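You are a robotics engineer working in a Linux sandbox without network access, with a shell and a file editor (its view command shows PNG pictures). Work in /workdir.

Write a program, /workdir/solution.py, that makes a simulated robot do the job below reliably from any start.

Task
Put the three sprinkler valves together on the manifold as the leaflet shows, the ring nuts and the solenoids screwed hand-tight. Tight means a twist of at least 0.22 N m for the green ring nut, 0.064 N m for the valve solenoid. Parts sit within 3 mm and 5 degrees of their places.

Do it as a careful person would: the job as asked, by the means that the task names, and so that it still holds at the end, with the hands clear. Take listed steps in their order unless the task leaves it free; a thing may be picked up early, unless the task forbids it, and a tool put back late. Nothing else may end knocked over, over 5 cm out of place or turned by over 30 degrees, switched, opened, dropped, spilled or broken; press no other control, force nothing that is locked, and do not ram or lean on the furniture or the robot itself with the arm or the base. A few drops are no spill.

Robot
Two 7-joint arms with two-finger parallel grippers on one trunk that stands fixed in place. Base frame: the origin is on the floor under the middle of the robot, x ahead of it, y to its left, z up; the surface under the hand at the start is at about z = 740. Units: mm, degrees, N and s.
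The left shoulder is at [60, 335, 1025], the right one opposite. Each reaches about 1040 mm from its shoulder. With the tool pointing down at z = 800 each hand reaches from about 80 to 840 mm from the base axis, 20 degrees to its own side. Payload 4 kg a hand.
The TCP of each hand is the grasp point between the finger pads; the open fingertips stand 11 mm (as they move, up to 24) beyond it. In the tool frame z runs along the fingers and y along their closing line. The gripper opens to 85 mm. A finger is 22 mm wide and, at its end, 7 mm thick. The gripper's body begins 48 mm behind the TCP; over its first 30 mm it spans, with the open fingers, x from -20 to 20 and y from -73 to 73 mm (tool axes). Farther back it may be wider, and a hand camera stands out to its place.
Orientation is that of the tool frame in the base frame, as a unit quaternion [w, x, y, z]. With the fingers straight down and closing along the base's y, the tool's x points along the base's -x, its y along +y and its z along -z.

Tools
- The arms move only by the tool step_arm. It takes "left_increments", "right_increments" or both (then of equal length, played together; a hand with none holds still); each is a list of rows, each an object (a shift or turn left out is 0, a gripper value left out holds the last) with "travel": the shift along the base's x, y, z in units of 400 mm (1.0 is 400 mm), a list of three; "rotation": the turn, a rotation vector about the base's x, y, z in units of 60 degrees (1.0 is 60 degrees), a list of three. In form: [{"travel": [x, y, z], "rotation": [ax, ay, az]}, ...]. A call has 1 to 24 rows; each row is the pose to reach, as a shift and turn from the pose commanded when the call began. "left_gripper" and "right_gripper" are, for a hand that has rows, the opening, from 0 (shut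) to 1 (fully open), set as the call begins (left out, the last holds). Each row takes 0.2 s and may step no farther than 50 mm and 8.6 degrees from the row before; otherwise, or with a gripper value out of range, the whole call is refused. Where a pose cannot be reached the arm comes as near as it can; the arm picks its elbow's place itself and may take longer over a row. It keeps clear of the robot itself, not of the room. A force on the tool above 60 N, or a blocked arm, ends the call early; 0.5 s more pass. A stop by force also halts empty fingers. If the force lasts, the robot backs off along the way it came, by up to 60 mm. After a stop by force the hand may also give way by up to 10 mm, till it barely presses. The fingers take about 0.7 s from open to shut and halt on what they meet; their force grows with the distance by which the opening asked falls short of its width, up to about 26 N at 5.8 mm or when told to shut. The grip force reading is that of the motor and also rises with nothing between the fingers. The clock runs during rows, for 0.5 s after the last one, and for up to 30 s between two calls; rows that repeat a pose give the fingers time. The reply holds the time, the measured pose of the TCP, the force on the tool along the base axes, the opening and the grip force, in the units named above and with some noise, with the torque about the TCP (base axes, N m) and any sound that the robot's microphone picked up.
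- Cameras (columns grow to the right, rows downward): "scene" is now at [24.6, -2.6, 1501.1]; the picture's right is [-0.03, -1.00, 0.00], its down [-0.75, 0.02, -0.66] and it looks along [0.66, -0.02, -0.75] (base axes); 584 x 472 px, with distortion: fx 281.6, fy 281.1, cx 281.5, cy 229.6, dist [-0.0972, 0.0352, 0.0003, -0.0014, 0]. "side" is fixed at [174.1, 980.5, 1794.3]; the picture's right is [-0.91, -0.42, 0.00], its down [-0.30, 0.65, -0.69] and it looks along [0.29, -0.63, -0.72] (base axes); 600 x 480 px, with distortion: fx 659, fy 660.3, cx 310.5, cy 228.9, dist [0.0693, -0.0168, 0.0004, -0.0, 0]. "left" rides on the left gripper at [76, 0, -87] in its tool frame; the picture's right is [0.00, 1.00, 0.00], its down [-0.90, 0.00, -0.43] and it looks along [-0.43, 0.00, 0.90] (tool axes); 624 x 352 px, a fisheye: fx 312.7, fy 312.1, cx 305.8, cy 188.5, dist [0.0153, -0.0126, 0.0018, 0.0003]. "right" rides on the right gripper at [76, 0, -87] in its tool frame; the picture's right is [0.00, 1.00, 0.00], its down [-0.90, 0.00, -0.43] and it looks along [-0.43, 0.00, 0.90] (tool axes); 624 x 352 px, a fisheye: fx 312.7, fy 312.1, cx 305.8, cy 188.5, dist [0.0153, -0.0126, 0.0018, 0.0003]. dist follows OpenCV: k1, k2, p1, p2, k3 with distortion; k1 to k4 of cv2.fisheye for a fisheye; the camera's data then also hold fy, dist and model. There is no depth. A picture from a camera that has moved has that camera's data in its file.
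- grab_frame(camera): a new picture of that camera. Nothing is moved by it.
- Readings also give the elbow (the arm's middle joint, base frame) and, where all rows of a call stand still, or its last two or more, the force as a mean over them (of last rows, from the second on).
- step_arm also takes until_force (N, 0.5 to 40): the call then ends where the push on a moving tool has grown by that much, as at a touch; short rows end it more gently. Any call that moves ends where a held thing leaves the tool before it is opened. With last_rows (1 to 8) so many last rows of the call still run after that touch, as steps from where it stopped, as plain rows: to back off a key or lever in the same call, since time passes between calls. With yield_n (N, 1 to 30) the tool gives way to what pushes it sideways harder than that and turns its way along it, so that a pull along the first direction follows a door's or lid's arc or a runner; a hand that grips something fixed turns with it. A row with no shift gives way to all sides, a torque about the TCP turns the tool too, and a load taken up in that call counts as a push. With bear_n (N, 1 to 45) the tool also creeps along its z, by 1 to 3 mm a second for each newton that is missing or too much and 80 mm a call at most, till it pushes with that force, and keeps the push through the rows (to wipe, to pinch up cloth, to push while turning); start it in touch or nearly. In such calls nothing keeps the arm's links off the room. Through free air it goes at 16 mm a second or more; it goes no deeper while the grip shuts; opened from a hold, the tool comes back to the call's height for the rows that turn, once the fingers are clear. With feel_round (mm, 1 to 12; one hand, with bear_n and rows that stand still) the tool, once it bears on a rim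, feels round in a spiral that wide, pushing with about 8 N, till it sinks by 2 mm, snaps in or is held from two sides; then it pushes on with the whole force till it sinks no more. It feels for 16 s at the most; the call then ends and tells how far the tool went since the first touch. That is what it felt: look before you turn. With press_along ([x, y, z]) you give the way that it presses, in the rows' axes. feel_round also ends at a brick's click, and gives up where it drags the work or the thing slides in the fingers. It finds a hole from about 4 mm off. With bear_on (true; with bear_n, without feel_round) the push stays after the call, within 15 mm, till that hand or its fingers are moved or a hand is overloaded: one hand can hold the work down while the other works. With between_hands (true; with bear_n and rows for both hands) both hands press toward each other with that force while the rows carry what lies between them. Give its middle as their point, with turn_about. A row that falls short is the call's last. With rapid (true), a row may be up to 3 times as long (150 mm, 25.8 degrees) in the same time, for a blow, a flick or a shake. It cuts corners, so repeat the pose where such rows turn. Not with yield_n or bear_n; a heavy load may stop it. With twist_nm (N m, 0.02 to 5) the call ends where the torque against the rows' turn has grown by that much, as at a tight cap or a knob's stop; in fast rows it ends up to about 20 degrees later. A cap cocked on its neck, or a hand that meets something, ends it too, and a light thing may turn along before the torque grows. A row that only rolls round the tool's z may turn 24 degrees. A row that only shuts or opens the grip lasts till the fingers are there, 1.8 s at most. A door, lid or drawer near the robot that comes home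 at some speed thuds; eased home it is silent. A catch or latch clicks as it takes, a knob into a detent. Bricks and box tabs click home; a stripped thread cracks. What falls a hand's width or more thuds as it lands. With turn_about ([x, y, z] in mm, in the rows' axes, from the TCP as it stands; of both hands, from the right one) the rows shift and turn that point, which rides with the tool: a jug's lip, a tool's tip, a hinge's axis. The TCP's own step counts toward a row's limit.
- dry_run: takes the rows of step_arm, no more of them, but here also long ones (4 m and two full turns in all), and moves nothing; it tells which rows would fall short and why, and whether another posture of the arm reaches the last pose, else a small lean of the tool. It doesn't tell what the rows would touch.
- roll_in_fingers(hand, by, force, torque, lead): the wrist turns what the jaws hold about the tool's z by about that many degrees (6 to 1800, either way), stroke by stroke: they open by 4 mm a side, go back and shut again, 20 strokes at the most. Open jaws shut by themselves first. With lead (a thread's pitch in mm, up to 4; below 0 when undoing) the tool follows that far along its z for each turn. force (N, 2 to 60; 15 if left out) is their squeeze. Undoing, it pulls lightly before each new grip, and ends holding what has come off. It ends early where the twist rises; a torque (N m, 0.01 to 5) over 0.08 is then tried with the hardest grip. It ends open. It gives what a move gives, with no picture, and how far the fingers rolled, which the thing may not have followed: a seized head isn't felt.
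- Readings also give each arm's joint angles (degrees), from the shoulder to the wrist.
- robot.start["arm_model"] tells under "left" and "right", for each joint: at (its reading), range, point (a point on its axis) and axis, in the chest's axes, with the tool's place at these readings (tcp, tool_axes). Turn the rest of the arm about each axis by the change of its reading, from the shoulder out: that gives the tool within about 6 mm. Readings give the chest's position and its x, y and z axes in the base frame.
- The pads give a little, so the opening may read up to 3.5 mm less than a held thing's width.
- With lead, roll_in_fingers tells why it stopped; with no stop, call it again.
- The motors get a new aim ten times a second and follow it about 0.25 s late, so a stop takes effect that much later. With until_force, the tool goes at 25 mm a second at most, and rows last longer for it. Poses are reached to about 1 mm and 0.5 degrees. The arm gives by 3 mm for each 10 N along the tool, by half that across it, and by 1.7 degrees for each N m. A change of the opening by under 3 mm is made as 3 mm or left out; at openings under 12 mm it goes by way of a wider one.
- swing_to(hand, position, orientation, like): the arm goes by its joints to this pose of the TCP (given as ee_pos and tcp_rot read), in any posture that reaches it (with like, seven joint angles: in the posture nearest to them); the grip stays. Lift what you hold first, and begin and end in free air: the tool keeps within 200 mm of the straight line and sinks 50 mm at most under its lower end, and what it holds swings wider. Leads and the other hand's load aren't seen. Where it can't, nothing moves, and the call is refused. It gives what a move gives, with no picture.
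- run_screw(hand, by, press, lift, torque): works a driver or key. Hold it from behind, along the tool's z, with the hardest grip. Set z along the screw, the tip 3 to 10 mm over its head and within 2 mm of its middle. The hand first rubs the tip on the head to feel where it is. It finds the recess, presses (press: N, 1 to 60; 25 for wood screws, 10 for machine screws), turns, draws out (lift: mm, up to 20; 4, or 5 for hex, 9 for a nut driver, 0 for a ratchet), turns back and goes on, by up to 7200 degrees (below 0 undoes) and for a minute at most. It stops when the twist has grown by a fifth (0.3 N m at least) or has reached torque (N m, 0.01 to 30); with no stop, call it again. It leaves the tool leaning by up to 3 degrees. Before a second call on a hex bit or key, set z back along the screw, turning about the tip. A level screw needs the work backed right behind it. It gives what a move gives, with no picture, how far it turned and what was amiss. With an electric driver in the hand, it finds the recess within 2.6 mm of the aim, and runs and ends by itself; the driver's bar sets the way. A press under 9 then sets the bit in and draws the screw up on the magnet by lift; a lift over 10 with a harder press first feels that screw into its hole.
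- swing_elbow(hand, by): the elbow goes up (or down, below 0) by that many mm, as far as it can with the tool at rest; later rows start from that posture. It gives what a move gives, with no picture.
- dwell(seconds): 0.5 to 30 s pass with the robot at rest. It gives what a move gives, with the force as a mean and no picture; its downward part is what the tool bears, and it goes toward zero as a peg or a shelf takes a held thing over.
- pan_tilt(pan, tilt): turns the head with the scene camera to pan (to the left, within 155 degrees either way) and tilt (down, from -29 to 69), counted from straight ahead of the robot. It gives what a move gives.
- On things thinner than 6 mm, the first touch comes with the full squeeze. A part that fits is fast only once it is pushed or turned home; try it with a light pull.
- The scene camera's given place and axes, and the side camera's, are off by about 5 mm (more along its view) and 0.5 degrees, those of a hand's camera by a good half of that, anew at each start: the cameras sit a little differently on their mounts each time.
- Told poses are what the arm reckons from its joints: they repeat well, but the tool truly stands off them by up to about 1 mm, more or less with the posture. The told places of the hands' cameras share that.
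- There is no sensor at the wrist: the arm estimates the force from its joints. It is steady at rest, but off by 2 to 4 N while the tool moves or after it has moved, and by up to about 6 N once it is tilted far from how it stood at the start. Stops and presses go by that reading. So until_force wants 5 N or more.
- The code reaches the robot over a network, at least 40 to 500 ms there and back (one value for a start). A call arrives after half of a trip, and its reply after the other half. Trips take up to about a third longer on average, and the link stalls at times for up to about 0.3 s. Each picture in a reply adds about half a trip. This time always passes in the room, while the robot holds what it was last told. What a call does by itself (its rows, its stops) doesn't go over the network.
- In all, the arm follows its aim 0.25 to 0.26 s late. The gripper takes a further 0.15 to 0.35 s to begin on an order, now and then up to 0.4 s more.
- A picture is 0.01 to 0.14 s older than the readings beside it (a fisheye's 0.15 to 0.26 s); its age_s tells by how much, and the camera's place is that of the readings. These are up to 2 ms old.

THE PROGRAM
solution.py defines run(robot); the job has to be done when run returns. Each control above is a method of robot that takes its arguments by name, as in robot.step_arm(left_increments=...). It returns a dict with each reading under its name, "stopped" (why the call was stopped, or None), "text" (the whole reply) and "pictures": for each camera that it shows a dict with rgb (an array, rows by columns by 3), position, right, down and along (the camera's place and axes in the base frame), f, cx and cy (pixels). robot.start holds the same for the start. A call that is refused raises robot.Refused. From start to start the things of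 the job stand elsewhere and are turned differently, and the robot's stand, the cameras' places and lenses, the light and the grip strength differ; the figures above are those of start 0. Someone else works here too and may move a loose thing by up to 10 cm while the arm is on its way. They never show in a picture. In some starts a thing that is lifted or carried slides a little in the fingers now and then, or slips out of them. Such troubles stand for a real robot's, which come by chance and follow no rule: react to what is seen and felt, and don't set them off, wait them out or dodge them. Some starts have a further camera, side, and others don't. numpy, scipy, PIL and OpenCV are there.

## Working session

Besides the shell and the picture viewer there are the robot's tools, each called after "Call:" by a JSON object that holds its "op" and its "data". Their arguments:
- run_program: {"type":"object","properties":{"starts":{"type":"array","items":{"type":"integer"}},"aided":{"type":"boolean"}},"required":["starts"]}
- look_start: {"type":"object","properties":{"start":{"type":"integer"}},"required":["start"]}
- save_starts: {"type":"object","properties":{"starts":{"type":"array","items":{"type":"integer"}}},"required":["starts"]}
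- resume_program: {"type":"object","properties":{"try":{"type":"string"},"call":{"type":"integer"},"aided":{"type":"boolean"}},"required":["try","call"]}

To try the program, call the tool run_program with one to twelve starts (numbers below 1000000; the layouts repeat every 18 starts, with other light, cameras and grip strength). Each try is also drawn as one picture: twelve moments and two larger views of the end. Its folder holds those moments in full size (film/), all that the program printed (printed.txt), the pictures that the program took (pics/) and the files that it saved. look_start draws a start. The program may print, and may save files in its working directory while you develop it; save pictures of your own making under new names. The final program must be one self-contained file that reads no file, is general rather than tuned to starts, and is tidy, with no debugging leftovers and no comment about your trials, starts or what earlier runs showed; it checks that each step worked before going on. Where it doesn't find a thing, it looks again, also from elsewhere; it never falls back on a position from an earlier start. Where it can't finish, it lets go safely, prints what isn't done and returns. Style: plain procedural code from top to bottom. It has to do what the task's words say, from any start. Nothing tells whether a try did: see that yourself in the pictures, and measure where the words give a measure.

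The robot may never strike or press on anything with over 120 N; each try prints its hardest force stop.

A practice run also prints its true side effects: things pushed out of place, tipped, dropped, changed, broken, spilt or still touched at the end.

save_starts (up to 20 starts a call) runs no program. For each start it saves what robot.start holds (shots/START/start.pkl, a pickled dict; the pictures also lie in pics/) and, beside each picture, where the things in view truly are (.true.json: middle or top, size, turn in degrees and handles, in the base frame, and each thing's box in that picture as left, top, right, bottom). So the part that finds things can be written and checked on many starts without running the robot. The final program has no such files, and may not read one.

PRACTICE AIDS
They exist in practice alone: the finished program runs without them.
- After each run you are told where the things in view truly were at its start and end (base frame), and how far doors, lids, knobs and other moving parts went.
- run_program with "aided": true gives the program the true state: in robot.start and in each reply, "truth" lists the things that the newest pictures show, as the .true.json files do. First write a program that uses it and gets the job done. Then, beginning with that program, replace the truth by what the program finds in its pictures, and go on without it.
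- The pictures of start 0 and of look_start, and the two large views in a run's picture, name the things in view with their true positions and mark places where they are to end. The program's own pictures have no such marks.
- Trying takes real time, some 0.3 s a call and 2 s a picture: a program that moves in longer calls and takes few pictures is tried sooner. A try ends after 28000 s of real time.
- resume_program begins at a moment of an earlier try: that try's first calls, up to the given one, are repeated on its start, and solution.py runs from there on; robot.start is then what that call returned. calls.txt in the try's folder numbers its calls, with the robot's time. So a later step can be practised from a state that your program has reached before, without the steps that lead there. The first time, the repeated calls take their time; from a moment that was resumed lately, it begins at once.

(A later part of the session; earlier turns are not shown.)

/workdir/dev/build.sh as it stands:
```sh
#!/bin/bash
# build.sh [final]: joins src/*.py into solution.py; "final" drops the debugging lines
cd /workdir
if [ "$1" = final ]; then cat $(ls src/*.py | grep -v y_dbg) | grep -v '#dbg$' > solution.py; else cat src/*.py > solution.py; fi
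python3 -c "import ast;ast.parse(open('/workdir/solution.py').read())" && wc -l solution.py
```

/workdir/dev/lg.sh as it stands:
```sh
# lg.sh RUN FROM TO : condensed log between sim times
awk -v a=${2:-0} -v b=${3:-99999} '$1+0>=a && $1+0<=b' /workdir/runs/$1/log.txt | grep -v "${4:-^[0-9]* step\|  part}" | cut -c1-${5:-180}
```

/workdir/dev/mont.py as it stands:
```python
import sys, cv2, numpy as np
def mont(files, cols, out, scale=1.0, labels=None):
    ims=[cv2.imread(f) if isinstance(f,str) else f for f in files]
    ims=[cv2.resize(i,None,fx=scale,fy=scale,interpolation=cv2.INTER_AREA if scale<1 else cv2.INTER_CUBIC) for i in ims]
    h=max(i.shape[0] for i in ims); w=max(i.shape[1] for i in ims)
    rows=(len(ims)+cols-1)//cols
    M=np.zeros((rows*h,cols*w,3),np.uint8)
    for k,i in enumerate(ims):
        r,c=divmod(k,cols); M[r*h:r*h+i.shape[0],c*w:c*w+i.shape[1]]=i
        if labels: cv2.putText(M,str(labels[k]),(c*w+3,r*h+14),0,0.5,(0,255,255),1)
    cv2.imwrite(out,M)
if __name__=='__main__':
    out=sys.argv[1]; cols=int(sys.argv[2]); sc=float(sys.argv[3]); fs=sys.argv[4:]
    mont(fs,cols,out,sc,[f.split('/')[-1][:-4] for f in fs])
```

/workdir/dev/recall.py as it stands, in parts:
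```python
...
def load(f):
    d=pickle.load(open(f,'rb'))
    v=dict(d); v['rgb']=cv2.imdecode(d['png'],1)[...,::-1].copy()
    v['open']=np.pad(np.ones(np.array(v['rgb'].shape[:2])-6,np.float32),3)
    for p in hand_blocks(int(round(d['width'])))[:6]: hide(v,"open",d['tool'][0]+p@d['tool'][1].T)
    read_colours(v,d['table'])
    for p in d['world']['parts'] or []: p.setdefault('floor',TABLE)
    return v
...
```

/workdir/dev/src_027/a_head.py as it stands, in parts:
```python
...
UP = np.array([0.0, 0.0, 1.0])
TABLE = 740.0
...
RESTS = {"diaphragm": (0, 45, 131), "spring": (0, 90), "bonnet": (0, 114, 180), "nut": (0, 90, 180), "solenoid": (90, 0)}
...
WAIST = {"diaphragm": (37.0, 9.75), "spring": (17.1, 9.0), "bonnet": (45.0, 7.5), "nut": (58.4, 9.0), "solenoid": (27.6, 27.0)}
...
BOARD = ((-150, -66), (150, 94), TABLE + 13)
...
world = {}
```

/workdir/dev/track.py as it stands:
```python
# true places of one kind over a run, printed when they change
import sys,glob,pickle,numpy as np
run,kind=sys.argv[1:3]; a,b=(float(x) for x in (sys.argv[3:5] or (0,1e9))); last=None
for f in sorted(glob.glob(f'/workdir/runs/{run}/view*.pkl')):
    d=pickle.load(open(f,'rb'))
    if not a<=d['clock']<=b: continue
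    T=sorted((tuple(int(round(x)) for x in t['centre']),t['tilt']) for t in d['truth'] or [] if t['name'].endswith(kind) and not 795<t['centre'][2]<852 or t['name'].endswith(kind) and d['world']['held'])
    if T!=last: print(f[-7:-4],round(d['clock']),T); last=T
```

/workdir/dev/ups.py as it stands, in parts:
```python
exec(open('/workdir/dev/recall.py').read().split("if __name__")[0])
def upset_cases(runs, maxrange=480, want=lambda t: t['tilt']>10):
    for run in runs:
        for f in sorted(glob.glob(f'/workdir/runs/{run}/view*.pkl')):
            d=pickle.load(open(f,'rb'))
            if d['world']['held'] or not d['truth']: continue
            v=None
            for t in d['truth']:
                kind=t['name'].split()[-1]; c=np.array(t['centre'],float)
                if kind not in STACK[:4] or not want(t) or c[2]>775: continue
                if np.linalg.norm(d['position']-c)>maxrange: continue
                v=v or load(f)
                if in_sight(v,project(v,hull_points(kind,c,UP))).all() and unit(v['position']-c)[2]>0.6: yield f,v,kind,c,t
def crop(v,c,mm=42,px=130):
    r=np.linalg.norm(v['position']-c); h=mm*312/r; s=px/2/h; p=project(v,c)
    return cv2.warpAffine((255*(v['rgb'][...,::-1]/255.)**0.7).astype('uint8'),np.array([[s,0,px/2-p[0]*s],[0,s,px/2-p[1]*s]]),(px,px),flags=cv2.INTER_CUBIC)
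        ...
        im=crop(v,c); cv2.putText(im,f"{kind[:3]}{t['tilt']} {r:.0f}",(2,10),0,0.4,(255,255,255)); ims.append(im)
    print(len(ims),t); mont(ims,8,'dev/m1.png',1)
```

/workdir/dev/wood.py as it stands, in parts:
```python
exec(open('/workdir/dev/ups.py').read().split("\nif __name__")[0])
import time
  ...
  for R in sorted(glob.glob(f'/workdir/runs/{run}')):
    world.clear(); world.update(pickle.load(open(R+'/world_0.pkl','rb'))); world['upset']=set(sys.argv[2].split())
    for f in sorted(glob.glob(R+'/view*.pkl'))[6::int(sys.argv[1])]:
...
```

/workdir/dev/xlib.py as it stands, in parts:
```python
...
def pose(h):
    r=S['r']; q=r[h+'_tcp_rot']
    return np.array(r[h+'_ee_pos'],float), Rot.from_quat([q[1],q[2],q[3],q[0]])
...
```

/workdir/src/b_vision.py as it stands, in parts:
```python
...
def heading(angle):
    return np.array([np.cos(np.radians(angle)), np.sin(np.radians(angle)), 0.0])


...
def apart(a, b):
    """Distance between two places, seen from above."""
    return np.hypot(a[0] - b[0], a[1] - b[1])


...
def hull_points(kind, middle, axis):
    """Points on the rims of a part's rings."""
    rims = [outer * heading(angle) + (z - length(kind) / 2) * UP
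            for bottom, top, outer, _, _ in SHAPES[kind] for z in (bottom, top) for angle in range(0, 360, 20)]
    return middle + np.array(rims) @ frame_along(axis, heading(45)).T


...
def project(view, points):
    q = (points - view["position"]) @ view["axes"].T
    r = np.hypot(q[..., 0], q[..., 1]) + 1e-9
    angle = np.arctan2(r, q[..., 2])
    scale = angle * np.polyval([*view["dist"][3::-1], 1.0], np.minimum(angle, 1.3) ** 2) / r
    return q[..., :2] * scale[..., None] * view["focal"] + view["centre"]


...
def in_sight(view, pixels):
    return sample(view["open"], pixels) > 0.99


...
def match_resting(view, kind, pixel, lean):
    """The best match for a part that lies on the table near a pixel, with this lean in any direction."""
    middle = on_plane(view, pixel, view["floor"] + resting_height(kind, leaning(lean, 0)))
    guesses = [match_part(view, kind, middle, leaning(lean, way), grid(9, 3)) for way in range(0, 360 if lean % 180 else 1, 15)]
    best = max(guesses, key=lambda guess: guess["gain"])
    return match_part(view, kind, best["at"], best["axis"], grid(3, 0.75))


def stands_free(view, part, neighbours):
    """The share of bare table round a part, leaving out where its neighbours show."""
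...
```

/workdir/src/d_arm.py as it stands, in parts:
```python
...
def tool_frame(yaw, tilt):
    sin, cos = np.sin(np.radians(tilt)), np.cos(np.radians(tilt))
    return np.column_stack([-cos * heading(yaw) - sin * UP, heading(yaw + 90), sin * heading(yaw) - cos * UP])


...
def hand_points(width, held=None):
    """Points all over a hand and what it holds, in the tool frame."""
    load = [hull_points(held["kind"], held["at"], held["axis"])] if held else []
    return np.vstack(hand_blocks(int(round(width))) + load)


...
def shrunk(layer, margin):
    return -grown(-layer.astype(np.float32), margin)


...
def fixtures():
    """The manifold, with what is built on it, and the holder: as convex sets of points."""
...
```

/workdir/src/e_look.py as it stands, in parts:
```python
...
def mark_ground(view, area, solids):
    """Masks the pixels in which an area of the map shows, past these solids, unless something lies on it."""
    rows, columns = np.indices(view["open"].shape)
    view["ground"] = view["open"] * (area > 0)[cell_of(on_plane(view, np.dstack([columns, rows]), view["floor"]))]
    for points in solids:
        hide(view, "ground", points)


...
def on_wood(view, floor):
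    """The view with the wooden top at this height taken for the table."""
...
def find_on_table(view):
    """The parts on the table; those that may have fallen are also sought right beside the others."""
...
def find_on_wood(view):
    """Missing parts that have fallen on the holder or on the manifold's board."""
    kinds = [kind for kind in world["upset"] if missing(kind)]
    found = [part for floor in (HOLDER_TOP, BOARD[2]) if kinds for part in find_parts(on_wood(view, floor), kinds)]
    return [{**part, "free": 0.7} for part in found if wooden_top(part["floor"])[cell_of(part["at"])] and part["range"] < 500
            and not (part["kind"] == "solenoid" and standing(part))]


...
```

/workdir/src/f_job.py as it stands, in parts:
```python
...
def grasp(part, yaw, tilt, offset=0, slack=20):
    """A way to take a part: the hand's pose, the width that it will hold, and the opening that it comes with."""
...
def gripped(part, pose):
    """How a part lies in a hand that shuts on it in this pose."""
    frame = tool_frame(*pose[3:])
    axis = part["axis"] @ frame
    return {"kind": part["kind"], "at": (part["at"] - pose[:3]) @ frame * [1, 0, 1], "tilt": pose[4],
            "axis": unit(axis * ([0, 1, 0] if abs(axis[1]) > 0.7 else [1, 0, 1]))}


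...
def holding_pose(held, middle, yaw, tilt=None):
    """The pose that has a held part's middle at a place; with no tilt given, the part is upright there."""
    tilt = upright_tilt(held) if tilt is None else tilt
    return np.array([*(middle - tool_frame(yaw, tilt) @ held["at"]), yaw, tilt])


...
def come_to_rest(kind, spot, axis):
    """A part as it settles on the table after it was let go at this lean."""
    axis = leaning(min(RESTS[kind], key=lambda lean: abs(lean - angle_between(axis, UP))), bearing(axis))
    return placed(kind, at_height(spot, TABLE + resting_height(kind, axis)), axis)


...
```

```bash
cd /workdir; bash dev/build.sh; for r in runs/028_*; do echo "== $r"; grep "DROPPED\|GAVE UP" $r/log.txt | sed 's/DROPPED //; s/\[ */[/g; s/  */ /g; s/\.[0-9]*//g' | cut -c1-110; done
```

```text
1722 solution.py
== runs/028_start126
160 diaphragm [530 203 840] -> ([496 351 753], tilt, 0, d, 152, over, 0)
310 spring [560 -29 837] -> ([524 31 761], tilt, 90, d, 70, over, 753)
518 GAVE UP spring 2
579 bonnet [561 -24 848] -> ([539 3 770], tilt, 113, d, 36, over, 753)
733 bonnet [569 -140 870] -> ([577 -152 756], tilt, 0, d, 14, over, 0)
777 bonnet [523 53 854] -> ([531 28 794], tilt, 53, d, 26, over, 753)
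911 GAVE UP bonnet 1
1082 GAVE UP bonnet 2
1275 nut [553 -148 771] -> None
1385 solenoid [365 158 822] -> ([378 145 781], tilt, 0, d, 19, over, 758)
1544 solenoid [363 40 877] holder -> ([425 27 763], tilt, 180, d, 63, over, 0)
== runs/028_start129
107 diaphragm [369 472 841 ] -> ([395 502 752], tilt, 135, d, 39, over, 0)
152 diaphragm [459 300 840] -> ([443 334 752], tilt, 135, d, 37, over, 0)
451 spring [505 383 844] -> None
689 nut [428 277 864] -> ([394 371 749], tilt, 180, d, 100, over, 0)
855 nut [456 58 863] -> ([431 -52 749], tilt, 180, d, 113, over, 0)
999 nut [550 430 799] -> ([543 439 749], tilt, 0, d, 11, over, 0)
1331 solenoid [263 159 787] -> ([265 160 773], tilt, 0, d, 2, over, 758)
1509 solenoid [300 41 803] -> ([360 94 754], tilt, 90, d, 80, over, 0)
1673 solenoid [265 162 805] -> ([162 141 754], tilt, 110, d, 106, over, 0)
1986 GAVE UP solenoid 2
== runs/028_start131
231 diaphragm [384 232 841] -> ([382 305 765], tilt, 0, d, 72, over, 753)
380 GAVE UP diaphragm 2
579 nut [378 325 864 ] -> ([375 297 769], tilt, 16, d, 28, over, 753)
903 solenoid [373 344 878] holder -> ([287 479 754], tilt, 90, d, 160, over, 0)
1005 solenoid [302 128 807] -> ([304 198 772], tilt, 90, d, 70, over, 758)
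1340 solenoid [299 194 787] -> None
== runs/028_start132
158 diaphragm [591 151 834] -> ([729 -9 753], tilt, 0, d, 211, over, 0)
225 diaphragm [639 569 840] -> None
507 spring [622 241 834] -> ([594 186 761], tilt, 90, d, 62, over, 753)
721 GAVE UP spring 2
912 nut [471 -12 842] -> ([496 7 749], tilt, 0, d, 31, over, 0)
947 nut [547 113 864] -> ([514 50 749], tilt, 0, d, 72, over, 0)
1430 solenoid [563 255 878] holder -> ([440 237 754], tilt, 90, d, 125, over, 0)
1776 GAVE UP solenoid 2
== runs/028_start135
235 diaphragm [557 -75 831] -> ([417 -56 752], tilt, 135, d, 142, over, 0)
715 bonnet [569 -124 846] -> ([586 -151 759], tilt, 10, d, 31, over, 0)
756 bonnet [501 -79 845] -> ([541 -189 758], tilt, 114, d, 117, over, 0)
919 bonnet [506 -102 835] -> ([462 -273 756], tilt, 0, d, 176, over, 0)
1634 nut [532 -50 863 ] -> ([477 -36 757], tilt, 164, d, 58, over, 0)
1852 GAVE UP nut 2
1916 solenoid [360 -221 807 ] -> ([390 -312 754], tilt, 90, d, 96, over, 0)
1966 solenoid [394 -302 806] -> ([337 -242 754], tilt, 90, d, 84, over, 0)
2312 solenoid [352 117 804] -> ([475 98 754], tilt, 90, d, 124, over, 0)
2354 solenoid [318 234 783] -> ([315 240 754], tilt, 90, d, 6, over, 0)
2702 solenoid [314 -11 879] holder -> ([320 20 772], tilt, 90, d, 32, over, 758)
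2892 solenoid [342 77 878] holder -> ([307 3 24], tilt, 159, d, 83, over, 758)
2942 GAVE UP solenoid 2
== runs/028_start137
202 diaphragm [591 109 840] -> ([524 47 753], tilt, 0, d, 92, over, 0)
380 spring [618 240 844] -> None
501 spring [767 218 778] -> None
582 spring [621 -19 826 ] -> ([620 -19 808], tilt, 0, d, 1, over, 817)
926 nut [557 -28 864] -> ([551 -58 757], tilt, 17, d, 30, over, 0)
1100 nut [519 -186 778] -> ([543 -201 749], tilt, 0, d, 28, over, 0)
1243 nut [621 75 846 ] -> None
1555 GAVE UP nut 1
1821 nut [546 -60 771] -> None
1919 nut [621 -19 848] -> None
2082 GAVE UP nut 2
2164 solenoid [468 26 802] -> ([458 54 772], tilt, 90, d, 29, over, 758)
2270 solenoid [464 164 803 ] -> ([505 101 754], tilt, 90, d, 75, over, 0)
2689 solenoid [509 -33 798] -> ([454 -32 754], tilt, 90, d, 56, over, 0)
2731 solenoid [455 -29 806] -> ([453 -11 754], tilt, 90, d, 19, over, 0)
3226 GAVE UP solenoid 2
== runs/028_start140
367 spring [600 62 843] -> ([603 87 761], tilt, 0, d, 24, over, 753)
612 GAVE UP spring 2
952 bonnet [566 -50 855] -> ([493 -108 758], tilt, 114, d, 94, over, 0)
997 bonnet [583 143 867] -> ([519 68 764], tilt, 48, d, 99, over, 0)
1358 nut [597 -4 863] -> ([567 19 761], tilt, 180, d, 39, over, 753)
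1532 GAVE UP nut 2
1710 solenoid [498 71 801] -> ([522 86 754], tilt, 90, d, 28, over, 0)
2115 GAVE UP solenoid 2
== runs/028_start143
211 diaphragm [461 394 840] -> ([463 459 756], tilt, 45, d, 65, over, 0)
295 diaphragm [491 389 840] -> ([428 588 752], tilt, 135, d, 209, over, 0)
542 spring [534 270 834] -> ([499 284 761], tilt, 90, d, 38, over, 753)
682 spring [527 276 837] -> ([473 316 761], tilt, 90, d, 67, over, 753)
823 GAVE UP spring 1
969 GAVE UP spring 2
1201 nut [534 270 846] -> None
1485 nut [533 270 845] -> ([533 271 830], tilt, 0, d, 1, over, 833)
1624 GAVE UP nut 1
1766 GAVE UP nut 2
1863 solenoid [314 260 803 ] holder -> None
1896 solenoid [410 231 878] holder -> ([375 245 763], tilt, 0, d, 38, over, 0)
```

```bash
cd /workdir; cat > dev/wood2.py <<'E'
exec(open('/workdir/dev/ups.py').read().split("\nif __name__")[0])
cases=[('126','spring',(524,31,761)),('126','bonnet',(539,3,770)),('131','diaphragm',(382,305,765)),('132','spring',(594,186,761)),('140','spring',(603,87,761)),('143','spring',(499,284,761)),('140','nut',(567,19,761)),('135','nut',(477,-36,757)),('140','solenoid',(522,86,754))]
ims=[]; missing=lambda k:True
for run,kind,c in cases:
    R='/workdir/runs/028_start'+run; c=np.array(c,float); world.clear(); world.update(pickle.load(open(R+'/world_0.pkl','rb'))); world['upset']={kind}; row=[]
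    for f in sorted(glob.glob(R+'/view*.pkl')):
        d=pickle.load(open(f,'rb'))
        if d['world']['held'] or not any(t['name'].endswith(kind) and np.linalg.norm(t['centre']-c)<4 for t in d['truth']) or np.linalg.norm(d['position']-c)>450: continue
        v=load(f); world.update(v['world'])
        if not in_sight(v,project(v,hull_points(kind,c,UP))).all(): continue
        mark_ground(v, shrunk(world["top"], 6), fixtures())
        hit=[p for p in find_on_table(v)+find_on_wood(v) if p['kind']==kind and apart(p['at'],c)<12]
        s=on_wood(v,BOARD[2]); m=max((match_resting(s,kind,project(v,c),l) for l in RESTS[kind]),key=lambda p:p['gain'])
        im=crop(v,c,px=120); cv2.putText(im,f"{'HIT' if hit else '-'} L{m['likeness']:.2f} s{m['shown']:.2f}",(2,10),0,0.38,(255,255,0)); cv2.putText(im,f"{f[-7:-4]} r{m['range']:.0f} f{stands_free(s,m,[]):.2f}",(2,115),0,0.38,(255,255,0)); row.append(im)
        if len(row)==5: break
    ims+=row+[np.zeros((120,120,3),'uint8')]*(5-len(row))
mont(ims,10,'dev/m1.png',1)
E
python3 dev/wood2.py
```

```text
(no output)
```

View /workdir/dev/m1.png

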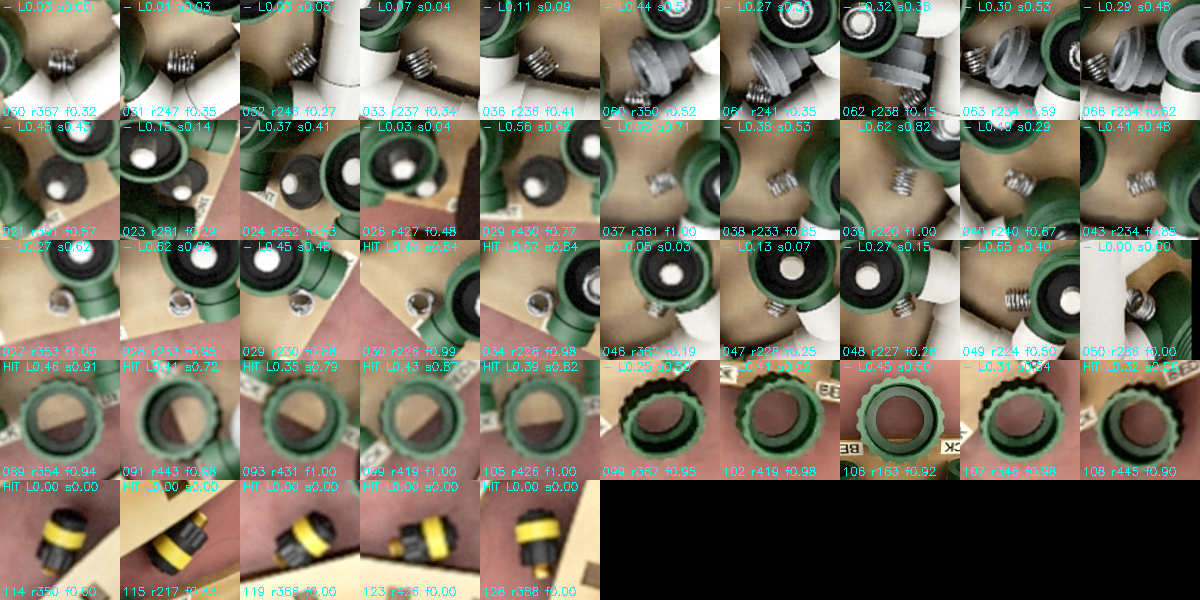

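```bash
cd /workdir; F='VIEW\|  part\|guess\|elbow\|fixture\|=====\|on valve\|^[0-9]* holder \[\|manifold\|DRY'; echo 132; bash dev/lg.sh 028_start132 1560 1680 "$F" 150 | grep -B4 -A1 "TROUBLE" | head -14; echo 137; bash dev/lg.sh 028_start137 2731 3110 "$F\|step" 150 | head -30; echo 140;  bash dev/lg.sh 028_start140 1710 2120 "$F\|step" 150 | head -12
```

```text
132
1648 step left 4 {left_gripper: 1.00} [ 400.1  130.3 1060.  -176.1   -0.2] w 85.20 F [-1.5  2.1  0.6]  
1654 step left 15 {left_gripper: 1.00} [ 600.2  129.7 1060.2 -166.1  -21.7] w 85.20 F [-0.6  1.3  0.6]  
1660 step left 19 {left_gripper: 1.00} [ 619.8  439.6 1060.  -134.1  -21.9] w 85.20 F [0.2 0.8 0.7]  
1666 step left 16 {left_gripper: 1.00} [ 400.   469.9 1060.2 -123.6   -0.3] w 85.20 F [0.8 1.8 1.7]  
1666 TROUBLE no solenoid within reach
1679 step left 11 {left_gripper: 1.00} [ 349.3  570.2 1039.9 -141.     0. ] w 85.20 F [0.1 1.1 2.3]  
137
2731 DROPPED solenoid [455.6 -29.4 806.8]  -> ([453. -11. 754.], tilt, 90, d, 19, over, 0.00)
2731 CHOICE solenoid [453.5 -11.  754. ] left [453.5 -24.1 768.8  90.   33. ] True 23.30
2741 measured solenoid [454.3 -10.6 754. ] lean 90.00 -89.05 like 0.58 TRUTH d=[-1.32 -0.44  0.  ] tilt 90
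2741 GRASP solenoid left [454.5 -23.7 768.8  90.9  33. ] True cost 23.26 opening 47.60
2760 holder way left -60.00 230 32.87 (558.44, 51.12, 76.11, 328.37, 1213.72)
2773 held solenoid shift -0.00 TRUTH in tool d=[-0.81 -0.33 -0.75] tilt 1
2781 lowered [463.   39.8 773.5] short 8.65 lateral [-0.45 -0.72]
2786 held solenoid shift -3.20 TRUTH in tool d=[-3.81 -0.26  2.31] tilt 1
2794 lowered [463.   39.8 773.5] short 11.95 lateral [-0.85  0.78]
2799 held solenoid shift -0.00 TRUTH in tool d=[-1.05 -0.84 -0.19] tilt 1
2807 lowered [464.6  39.8 773.5] short 8.85 lateral [0.4  0.38]
2812 held solenoid shift -2.00 TRUTH in tool d=[-3.2  -0.34  0.57] tilt 1
2820 lowered [461.3  39.8 773.5] short 10.95 lateral [-0.1   0.38]
2825 held solenoid shift -0.00 TRUTH in tool d=[-1.09 -0.56 -0.38] tilt 1
2833 lowered [463.   41.4 773.5] short 8.85 lateral [0.25 0.33]
2838 held solenoid shift -3.60 TRUTH in tool d=[-3.68 -0.98  1.61] tilt 1
2846 lowered [463.   38.1 773.5] short 12.45 lateral [ 0.15 -0.67]
2848 TROUBLE the solenoid does not go into the holder
2850 SET DOWN solenoid [ 480.  -114.3  769.2  270.    32.9] lean 90.00 (505.50, 63.56, 30.24, 248.50, 1288.44)
2915 CHOICE solenoid [ 480. -124.  754.] left [ 480.  -109.5  768.1   90.   -38. ] True 21.73
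2928 measured solenoid [ 480.8 -127.8  754. ] lean 90.00 88.49 like 0.64 TRUTH d=[-1.8  -0.17  0.  ] tilt 90
2928 GRASP solenoid left [ 481.2 -113.3  768.1   88.5  -38. ] True cost 21.46 opening 47.60
2946 holder way left 60.00 260 -38.30 (449.04, 56.17, 61.21, 201.30, 1274.62)
2958 held solenoid shift -0.00 TRUTH in tool d=[-0.18 -0.63  3.7 ] tilt 0
2966 lowered [450.2 174.4 773.5] short 9.75 lateral [0.19 0.74]
2971 held solenoid shift 1.60 TRUTH in tool d=[-1.4  -0.18  2.62] tilt 0
2979 lowered [450.4 173.8 773.5] short 8.65 lateral [ 0.01 -0.08]
2984 held solenoid shift -0.00 TRUTH in tool d=[-0.56 -0.84  4.4 ] tilt 0
2992 lowered [452.3 173.5 773.5] short 10.25 lateral [-0.24 -0.85]
2997 held solenoid shift 1.60 TRUTH in tool d=[-1.42 -0.45  3.45] tilt 0
140
1710 DROPPED solenoid [498.3  71.8 801.7]  -> ([522.  86. 754.], tilt, 90, d, 28, over, 0.00)
1710 CHOICE solenoid [403.3   1.8 754. ] right [391.9   8.4 768.8 -30.   33. ] True 22.92
1739 measured solenoid [401.3   2.5 754. ] lean 90.00 147.24 like 0.85 TRUTH d=[ 0.69 -0.48  0.  ] tilt 90
1739 GRASP solenoid right [390.3   9.6 768.8 -32.8  33. ] True cost 23.00 opening 47.60
1758 holder way right 60.00 160 33.26 (604.80, 62.96, 69.26, 46.16, 1187.66)
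1774 held solenoid shift -0.00 TRUTH in tool d=[-0.98  0.12  0.79] tilt 0
1783 lowered [471.4 154.2 773.5] short 1.06 lateral [-0.23 -0.8 ]
1787 CHOICE solenoid [471.4 154.2 773.5] left [471.4 154.2 789.7 150.    0. ] True 0.02
1812 measured solenoid [471.4 153.6 773.5] lean 0.00 0.00 like 0.61 TRUTH d=[-0.39 -0.58 -0.5 ] tilt 0
1812 GRASP solenoid left [471.4 153.6 789.7 150.    0. ] True cost 0.00 opening 47.60
1832 held solenoid shift -0.00 TRUTH in tool d=[ 0.38  0.41 -0.5 ] tilt 0
1840 lowered [637.1  53.7 852.5] short -0.10 lateral [-0.08 -0.28]
```

```bash
cd /workdir; grep -n "^[0-9]* holder \[\|fixture holder\|TROUBLE" runs/028_start137/log.txt | awk -F'[: ]' '$2>2100 || $2<80' | cut -c1-150 | head -40; python3 - <<'E'
import pickle,glob,numpy as np
last=None
for f in sorted(glob.glob('/workdir/runs/028_start137/view*.pkl')):
    d=pickle.load(open(f,'rb'))
    for t in d['truth']:
        if 'holder' in t['name'] and (last is None or np.linalg.norm(np.array(t['centre'])-last)>1.5): last=np.array(t['centre']); print(f[-7:-4],round(d['clock']),t['centre'],t.get('yaw'))
E
```

```text
18:48 fixture holder {at: [466. 100.   0.], yaw: 92, fit: 0.91} {at: [466. 102.   0.], yaw: 90.00, fit: 0.97}
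1143:2150 TROUBLE dropped
1165:2196 TROUBLE the solenoid is not where it was seen
1185:2256 TROUBLE dropped
1207:2303 TROUBLE the solenoid is not where it was seen
1247:2415 holder [462.6  99.8  89.9] 0.94
1322:2588 holder [462.8  99.8  90.2] 0.81
1339:2628 TROUBLE the solenoid is not where it was seen
1347:2644 TROUBLE the solenoid is not where it was seen
1363:2680 TROUBLE dropped
1384:2722 TROUBLE dropped
1409:2773 holder [459.   93.5  98. ] 0.21
1419:2786 holder [460.9  95.3  98.7] 0.14
1429:2799 holder [460.6  94.5  90.8] 0.25
1439:2812 holder [459.2  93.4  98. ] 0.17
1449:2825 holder [460.   94.4  91.3] 0.24
1459:2838 holder [459.   92.2  83.9] 0.28
1466:2848 TROUBLE the solenoid does not go into the holder
1487:2908 holder [445.  114.6  82.8  -0.2  -1.   -2.2   0.1   0.2  -1.8] 0.99
1511:2958 holder [443.8 114.7  83.8] 0.90
1521:2971 holder [444.  114.1  83.8] 0.89
1531:2984 holder [444.1 113.8  83.8] 0.95
1541:2997 holder [443.8 113.4  83.8] 0.86
1551:3010 holder [444.1 113.7  83.8] 0.93
1603:3117 fixture holder {at: [442. 112.   0.], yaw: 84, fit: 0.89} {at: [444. 114.   0.], yaw: 82.00, fit: 0.95}
1604:3117 TROUBLE no solenoid within reach
1622:3171 fixture holder {at: [442. 112.   0.], yaw: 84, fit: 0.88} {at: [442. 114.   0.], yaw: 84.00, fit: 0.94}
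1624:3171 TROUBLE no solenoid within reach
1642:3226 fixture holder {at: [442. 112.   0.], yaw: 84, fit: 0.89} {at: [444. 112.   0.], yaw: 84.00, fit: 0.95}
1644:3226 TROUBLE no solenoid within reach
```

```bash
cd /workdir; F='VIEW\|  part\|guess\|elbow\|fixture\|=====\|on valve\|manifold\|DRY'; bash dev/lg.sh 028_start137 3009 3075 "$F" 175 | head -30; echo; bash dev/lg.sh 028_start137 2590 2740 "$F" 150 | grep -v "F \[[ -][0-3]\.[0-9 ]* *[ -][0-3]\.[0-9 ]* *[ -][0-3]\.[0-9 ]*\]  $" | head -30
```

```text
3010 step left 7 {} [ 453.   187.   824.7 -100.1   51.6] w 27.10 F [-3.7 -1.1 -1.7]  
3010 held solenoid shift -0.00 TRUTH in tool d=[-0.2  -0.99  4.  ] tilt 0
3010 holder [444.1 113.7  83.8] 0.93
3012 step left 4 {} [ 453.1  188.8  808.6 -100.1   51.6] w 27.10 F [-2.  -2.1 -1.5]  
3014 step left 5 {} [ 452.8  188.7  799.1 -100.1   51.6] w 27.10 F [-2.9 -2.2  1.3]  
3017 step left 14 {until_force: 7} [453.2 189.1 789.9 -99.7  51.7] w 27.10 F [-3.3 -2.1  2.2] stopped in row 9 (left hand): the force on the tool changed by as much as was ask
3017 lowered [450.6 174.9 773.5] short 2.05 lateral [0.16 0.17]
3020 step left 4 {left_gripper: 0.52} [453.2 189.1 789.9 -99.9  51.7] w 44.40 F [-3.4 -2.4  1.5]  
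3022 step left 6 {} [453.2 189.2 820.  -99.7  51.7] w 44.40 F [-2.  -1.5 -2.1]  
3022 CHOICE solenoid [450.6 173.3 773.5] left [450.6 173.3 789.7 180.    0. ] True 0.01
3028 step left 20 {left_gripper: 0.56} [ 421.   172.9  858.9 -180.2    0.1] w 47.60 F [-0.9 -3.7 -1.5]  
3028 measured solenoid [451.  172.  773.5] lean 0.00 0.00 like 0.51 TRUTH d=[-1.03 -1.05 -0.5 ] tilt 0
3028 GRASP solenoid left [451.  172.  789.7 180.    0. ] True cost 0.01 opening 47.60
3033 step left 9 {left_gripper: 0.56} [ 451.   172.   831.  -180.2    0.2] w 47.60 F [ 0.7 -5.7 -1.1]  
3039 step left 23 {until_force: 7} [ 451.3  172.1  789.7 -179.7   -0.3] w 47.60 F [-0.1 -1.6 -1.5]  
3041 step left 4 {left_gripper: 0.00} [ 451.3  172.1  790.  -179.7   -0.3] w 27.60 F [-0.1 -1.4 -1.2]  
3043 step left 6 {} [ 451.   172.3  820.  -179.7   -0.3] w 27.60 F [-0.3 -5.  -1.5]  
3048 step left 15 {} [ 581.    76.7  895.1 -180.2   -0.3] w 27.60 F [-1.6 -3.3 -0.1]  
3048 held solenoid shift -0.00 TRUTH in tool d=[-0.74 -0.26  0.6 ] tilt 0
3051 step left 6 {} [ 621.7   76.4  885.6 -179.8   -0.3] w 27.60 F [-0.6 -2.4 -1.5]  
3053 step left 5 {} [ 622.3   76.6  877.4 -180.2   -0.3] w 27.60 F [-0.7 -4.  -1.2]  
3055 step left 12 {until_force: 7} [ 622.1   76.7  869.8 -179.8   -0.3] w 27.60 F [-0.7 -4.4 -0.2] stopped in row 9 (left hand): the force on the tool changed by as much as wa
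3055 lowered [621.9  76.5 852.5] short 0.80 lateral [-0.04  0.24]
3058 step left 4 {left_gripper: 0.52} [ 622.2   76.6  869.7 -179.8   -0.3] w 43.70 F [-0.5 -4.5 -0.6]  
3060 step left 6 {} [ 622.4   76.6  899.5 -179.8   -0.5] w 43.70 F [ 0.3 -1.8 -0.8]  
3064 step left 11 {} [ 635.6   76.6 1000.1 -180.8    0.1] w 43.70 F [-0.2 -3.1 -1.2]  
3071 step left 22 {left_gripper: 1.00} [ 510.1  462.5 1040.2 -155.8   -0.1] w 84.90 F [-0.5 -2.3 -1.5]  

2590 step right 4 {} [ 475.7   23.8  821.1 -250.5   52.5] w 27.10 F [ 3.4 -2.3 20.8]  
2593 step right 10 {} [ 461.9   29.1  794.1 -249.6   51.8] w 27.10 F [-2.2 -1.2  8.3]  heard: thud, thud
2594 step right 11 {until_force: 7} [ 462.9   28.6  793.7 -249.6   52.9] w 27.10 F [-3.4  1.9 -1.7] stopped in row 3 (right hand): the force on the to
2594 lowered [463.   39.8 773.5] short 5.30 lateral [-4.92  2.07]
2599 CHOICE solenoid [459.6  96.8 773.5] left [459.6  96.8 789.7 120.    0. ] True 2.46
2628 TROUBLE the solenoid is not where it was seen
2628 CHOICE solenoid [463.   39.8 773.5] left [463.   39.8 789.7 180.    0. ] True 6.13
2644 TROUBLE the solenoid is not where it was seen
2644 CHOICE solenoid [521.4  33.4 754. ] left [ 524.9   33.4  770.  -180.     0. ] False 32.12
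2654 measured solenoid [521.7  33.7 754. ] lean 90.00 -6.83 like 0.62 TRUTH d=[-1.65 -0.73  0.  ] tilt 90
2654 GRASP solenoid left [525.1  33.3 770.  173.2   0. ] False cost 33.03 opening 47.60
2672 SET DOWN solenoid [ 482.9 -125.7  770.9  150.    -0.1] lean 90.00 (627.14, 0.05, 57.97, 197.49, 1246.34)
2680 TROUBLE dropped
2689 DROPPED solenoid [509.8 -33.6 798.6]  -> ([454. -32. 754.], tilt, 90, d, 56, over, 0.00)
2689 CHOICE solenoid [455.5 -32.8 754. ] left [455.5 -43.6 769.7  90.   25. ] True 22.33
2699 step left 18 {left_gripper: 0.56} [ 454.7   -2.8  839.3 -269.2    0. ] w 47.10 F [ 1.  -4.7 -0.7]  
2699 measured solenoid [455.3 -32.1 754. ] lean 90.00 -94.50 like 0.63 TRUTH d=[-1.3   0.06  0.  ] tilt 90
2699 GRASP solenoid left [454.3 -45.1 768.8  85.5  33. ] True cost 22.25 opening 47.60
2718 holder way left -60.00 230 32.88 (558.43, 51.13, 76.06, 328.40, 1213.43)
2722 TROUBLE dropped
2724 step left 4 {left_gripper: 0.58} [ 454.9  -28.5  822.1 -243.2   13.5] w 49.70 F [-0.7 -4.1  0.6]  
2731 DROPPED solenoid [455.6 -29.4 806.8]  -> ([453. -11. 754.], tilt, 90, d, 19, over, 0.00)
2731 CHOICE solenoid [453.5 -11.  754. ] left [453.5 -24.1 768.8  90.   33. ] True 23.30
```

```bash
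cd /workdir; bash dev/lg.sh 028_start137 2150 2200 'step\|elbow\|fixture\|=====\|part [dbn]\|part sp' 150 | head -24; python3 dev/track.py 028_start137 solenoid 2150 2700 | cut -c1-160 | head -16; echo; bash dev/lg.sh 028_start135 2695 2760 'step\|elbow\|fixture\|=====\|part [dbn]\|part sp' 150 | head -14
```

```text
2150 TROUBLE dropped
2164 VIEW 136 right
2164   part solenoid [763.6 -42.9 754. ] 0 0.00 like 0.57 range 465
2164   part solenoid [549.9 290.8 754. ] -90 0.00 like 0.69 range 452
2164   part solenoid [463.6  42.8 773.5] 0 1.00 like 0.41 range 335
2164 DROPPED solenoid [468.2  26.6 802.1]  -> ([458.  54. 772.], tilt, 90, d, 29, over, 758.00)
2164 CHOICE solenoid [463.6  42.8 773.5] left [463.6  42.8 789.7 150.    0. ] True 0.80
2190 VIEW 137 left
2196 VIEW 138 left
2196   part solenoid [763.6 -42.9 754. ] 0 0.00 like 0.57 range 465
2196   part solenoid [550.7 291.3 754. ] -90 0.00 like 0.62 range 338
2196   part solenoid [458.3  54.1 772. ] 90 0.00 like 0.55 range 345
2196 TROUBLE the solenoid is not where it was seen
2196 CHOICE solenoid [550.7 291.3 754. ] right [550.7 280.5 769.7  90.   25. ] True 23.76
136 2164 [((458, 54, 772), 90), ((550, 292, 754), 90), ((762, -43, 754), 90)]
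140 2270 [((457, 54, 772), 90), ((505, 101, 754), 90), ((762, -43, 754), 90)]
144 2384 [((457, 54, 772), 90), ((505, 101, 754), 90), ((721, -171, 754), 90)]
145 2415 [((457, 54, 772), 90), ((465, 161, 806), 1), ((505, 101, 754), 90)]
146 2452 [((457, 54, 772), 90), ((463, 161, 773), 0), ((505, 101, 754), 90)]
147 2472 [((457, 54, 772), 90), ((505, 101, 754), 90), ((582, 181, 878), 0)]
148 2488 [((457, 54, 772), 90), ((505, 101, 754), 90), ((621, 171, 853), 0)]
150 2560 [((457, 54, 772), 90), ((480, 284, 754), 90), ((621, 171, 853), 0)]
151 2588 [((457, 54, 772), 90), ((463, 40, 809), 0), ((621, 171, 853), 0)]
152 2622 [((520, 33, 754), 90), ((621, 171, 853), 0), ((758, 392, 14), 90)]
157 2689 [((454, -32, 754), 90), ((621, 171, 853), 0), ((758, 392, 14), 90)]

2698 TROUBLE dropped
2702 VIEW 157 left
2702 DROPPED solenoid [314.1 -11.2 879.8] holder -> ([320.  20. 772.], tilt, 90, d, 32, over, 758.00)
2720 VIEW 158 right
2725 VIEW 159 right
2737 VIEW 160 left
2742 VIEW 161 left
2748 VIEW 162 left
2753 VIEW 163 left
2753   part solenoid [320.8  16.9 772. ] -90 0.00 like 0.59 range 392
2753 CHOICE solenoid [320.8  16.9 772. ] left [320.8  13.4 788.   90.    0. ] False 46.03
```

```bash
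cd /workdir; cat > /tmp/w.py <<'E'
exec(open('/workdir/dev/off.py').read())
part=come_to_rest('solenoid',np.zeros(3),heading(0))
for lvl in (27,31):
  WAIST['solenoid']=(27.6,lvl)
  for yaw,tilt in ((180,15),(180,20),(180,25),(180,33),(180,40),(0,-30),(0,-38),(0,-45),(0,-52),(0,-60)):
    w=grasp(part,yaw,tilt); h=gripped(part,w['pose']); up=holding_pose(h,np.array([0,0,TABLE+23.5]),0)
    low=lambda pose,wd: (pose[:3]+hand_points(wd)@tool_frame(*pose[3:]).T)[:,2].min()-TABLE
    print(lvl,tilt,'pick clearance',round(low(w['pose'],40),1),'upright tilt',round(up[4]),'clearance',round(low(up,44),1))
E
python3 /tmp/w.py; grep -n "holder\|HOLE\|hole" src/[d-z]*.py src/b_vision.py | cut -c1-130
```

```text
27 15 pick clearance 5.6 upright tilt -75 clearance 8.3
27 20 pick clearance 5.1 upright tilt -70 clearance 14.9
27 25 pick clearance 4.6 upright tilt -65 clearance 15.0
27 33 pick clearance 3.9 upright tilt -57 clearance 15.4
27 40 pick clearance 3.4 upright tilt -50 clearance 15.9
27 -30 pick clearance 4.2 upright tilt 60 clearance -13.6
27 -38 pick clearance 3.6 upright tilt 52 clearance 5.7
27 -45 pick clearance 3.1 upright tilt 45 clearance 16.4
27 -52 pick clearance 2.8 upright tilt 38 clearance 17.3
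27 -60 pick clearance 2.6 upright tilt 30 clearance 18.6
31 15 pick clearance 5.6 upright tilt -75 clearance 12.3
31 20 pick clearance 5.1 upright tilt -70 clearance 18.9
31 25 pick clearance 4.6 upright tilt -65 clearance 19.0
31 33 pick clearance 3.9 upright tilt -57 clearance 19.4
31 40 pick clearance 3.4 upright tilt -50 clearance 19.9
31 -30 pick clearance 4.2 upright tilt 60 clearance -9.6
31 -38 pick clearance 3.6 upright tilt 52 clearance 9.7
31 -45 pick clearance 3.1 upright tilt 45 clearance 20.4
31 -52 pick clearance 2.8 upright tilt 38 clearance 21.3
31 -60 pick clearance 2.6 upright tilt 30 clearance 22.6
src/d_arm.py:159:    """A point given in the frame of the manifold or the holder."""
src/d_arm.py:167:def hole_place(hole):
src/d_arm.py:168:    """The middle of a solenoid that stands in a hole of the holder."""
src/d_arm.py:169:    return on_fixture("holder", hole, 0, HOLDER_TOP - SHAPES["solenoid"][0][1] + length("solenoid") / 2)
src/d_arm.py:178:    """The manifold, with what is built on it, and the holder: as convex sets of points."""
src/d_arm.py:180:    solids = [block("manifold", *BOARD), block("manifold", *PIPE), block("holder", -half, half, HOLDER_TOP)]
src/d_arm.py:333:    ends = [np.array([*goal[:3], start[3] + turn + whole, goal[4]]) for whole in (0, -360 * np.sign(turn))]
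src/e_look.py:34:    """The map's cells in which the holder's top or the manifold's board lies open, given its height."""
src/e_look.py:42:    solids += [np.array([on_fixture("holder", hole + x, y, HOLDER_TOP) for x in (-7, 7) for y in (-7, 7)]) for ho
src/e_look.py:64:def find_in_holder(view):
src/e_look.py:65:    found = [match_part({**view, "ground": view["open"]}, "solenoid", hole_place(hole), UP, grid(3, 1)) for hole 
src/e_look.py:70:    """Whether the valves need more parts of a kind than are known to be on the table or in the holder."""
src/e_look.py:76:    """Missing parts that have fallen on the holder or on the manifold's board."""
src/e_look.py:98:    for find in (find_on_table, find_in_holder, find_on_wood):
src/e_look.py:120:    """Looks over the whole table with both hands, from other angles each time."""
src/e_look.py:133:    for name, turn in (("manifold", 360), ("holder", 180)):
src/e_look.py:169:def measure_holder(views, error=None):
src/e_look.py:170:    """Measures the holder by its edges; given a first guess of it, also how the camera sits on its mount.
src/e_look.py:172:    Gives that error of the mount, or None where too little of the holder shows.
src/e_look.py:178:    start = [*world["holder"]["at"][:2], world["holder"]["yaw"], *([] if error is None else error)]
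src/e_look.py:179:    values, share = fit_edges("holder", views, place, start, (12, 9, 6, 4, 3, 2, 2))
src/e_look.py:180:    log("holder", values, share)  #dbg
src/e_look.py:183:    world["holder"] = {"at": at_height(values, 0), "yaw": values[2]}
src/e_look.py:188:    """Finds how a hand's camera really sits, from pictures of the holder at several rolls of the wrist."""
src/e_look.py:189:    views, middle = [], on_fixture("holder", 0, 0, HOLDER_TOP)
src/e_look.py:193:    world["holder"] = find_fixture(views, "holder", middle, 230, 2, world["holder"]["yaw"] + np.arange(-30, 30.1
src/e_look.py:194:    error = measure_holder(views, np.zeros(6))
src/e_look.py:197:        raise RuntimeError("the holder is not where it was seen")
src/f_job.py:88:def holder_ways(hand, held, maps):
src/f_job.py:89:    """The ways to stand a solenoid in a free hole that the worker can reach, as (cost, hole, yaw), the best first
src/f_job.py:91:    for hole in HOLES:
src/f_job.py:92:        part = {"kind": "solenoid", "at": hole_place(hole), "axis": UP}
src/f_job.py:99:                    ways.append((crowding(maps, hand_points(GRIP["solenoid"][2]), shifted(pose, -3 * UP)) + strain
src/f_job.py:103:def holder_costs(maps):
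src/f_job.py:108:            ways = holder_ways(hand, gripped(part, grasp(part, yaw, tilt)["pose"]), maps[hand])
src/f_job.py:114:    """The grips that bring a part to its valve, a lying solenoid into the holder, or a fallen part upright; the 
src/f_job.py:124:    onward = holder_costs(maps) if part["kind"] == "solenoid" and not standing(part) else None
src/f_job.py:152:    if part["kind"] in world["upset"] and in_holder(part):
src/f_job.py:199:    world["held"] = {**held, "taken at": held["at"], "hand": hand, "width": opening(hand), "from holder": in_hold
src/f_job.py:239:    onward = holder_costs(maps) if kind == "solenoid" else None
src/f_job.py:272:    """Where to aim beside a measured hole, go by go."""
src/f_job.py:276:def stand_in_holder():
src/f_job.py:277:    """Stands the held solenoid in the holder, so that it can be taken from above."""
src/f_job.py:280:    for _, hole, yaw in holder_ways(hand, held, margin_maps(height_map(hand)))[:12]:
src/f_job.py:281:        if plan_route(hand, holding_pose(held, hole_place(hole) + 35 * UP, yaw), 0):
src/f_job.py:284:        raise RuntimeError("no way to stand the solenoid in the holder")
src/f_job.py:285:    log("holder way", hand, hole, yaw, held["tilt"], posture(hand, holding_pose(held, hole_place(hole), yaw)))  #
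src/f_job.py:287:        travel(hand, holding_pose(held, hole_place(hole) + 35 * UP, yaw))
src/f_job.py:290:        measure_holder([view])
src/f_job.py:291:        if lower_into(hole_place(hole) + 1.5 * nudge, yaw, SHAPES["solenoid"][0][1], 5.5):
src/f_job.py:292:            world["parts"].append(placed("solenoid", hole_place(hole), UP))
src/f_job.py:296:    raise RuntimeError("the solenoid does not go into the holder")
src/f_job.py:322:            stand_in_holder()
src/g_build.py:120:    if held and held["from holder"]:
src/g_build.py:121:        held["from holder"] = False
src/g_build.py:122:        stand_in_holder()
src/y_dbg.py:23:    d["world"] = {k: world.get(k) for k in ("manifold", "holder", "parts", "held", "built")}  #dbg
src/b_vision.py:67:    return abs(angle_between(part["axis"], UP) - RESTS[part["kind"]][0]) > 10 and not in_holder(part)
src/b_vision.py:70:def in_holder(part):
src/b_vision.py:208:    holes = stats[:, cv2.CC_STAT_AREA] < (45 * view["focal"][0] / height) ** 2
src/b_vision.py:209:    depth = cv2.distanceTransform(((label == 0) | holes[label]).astype(np.uint8), cv2.DIST_L2, 5)
src/b_vision.py:248:        whole = part["shown"] > (0.97 if part["kind"] == "spring" else 0.7) - 0.2 * (part["kind"] in world["up
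src/b_vision.py:249:        if part["likeness"] > 0.25 and whole and all(apart(part["at"], known["at"]) > 25 for known in parts):
src/b_vision.py:280:    """Patches of colour that the manifold or the holder shows from above: (colour, height, points)."""
src/b_vision.py:306:    """Searches a square for the manifold or the holder; gives its place, its yaw and how well it fits."""
src/b_vision.py:311:    if name == "holder":
```

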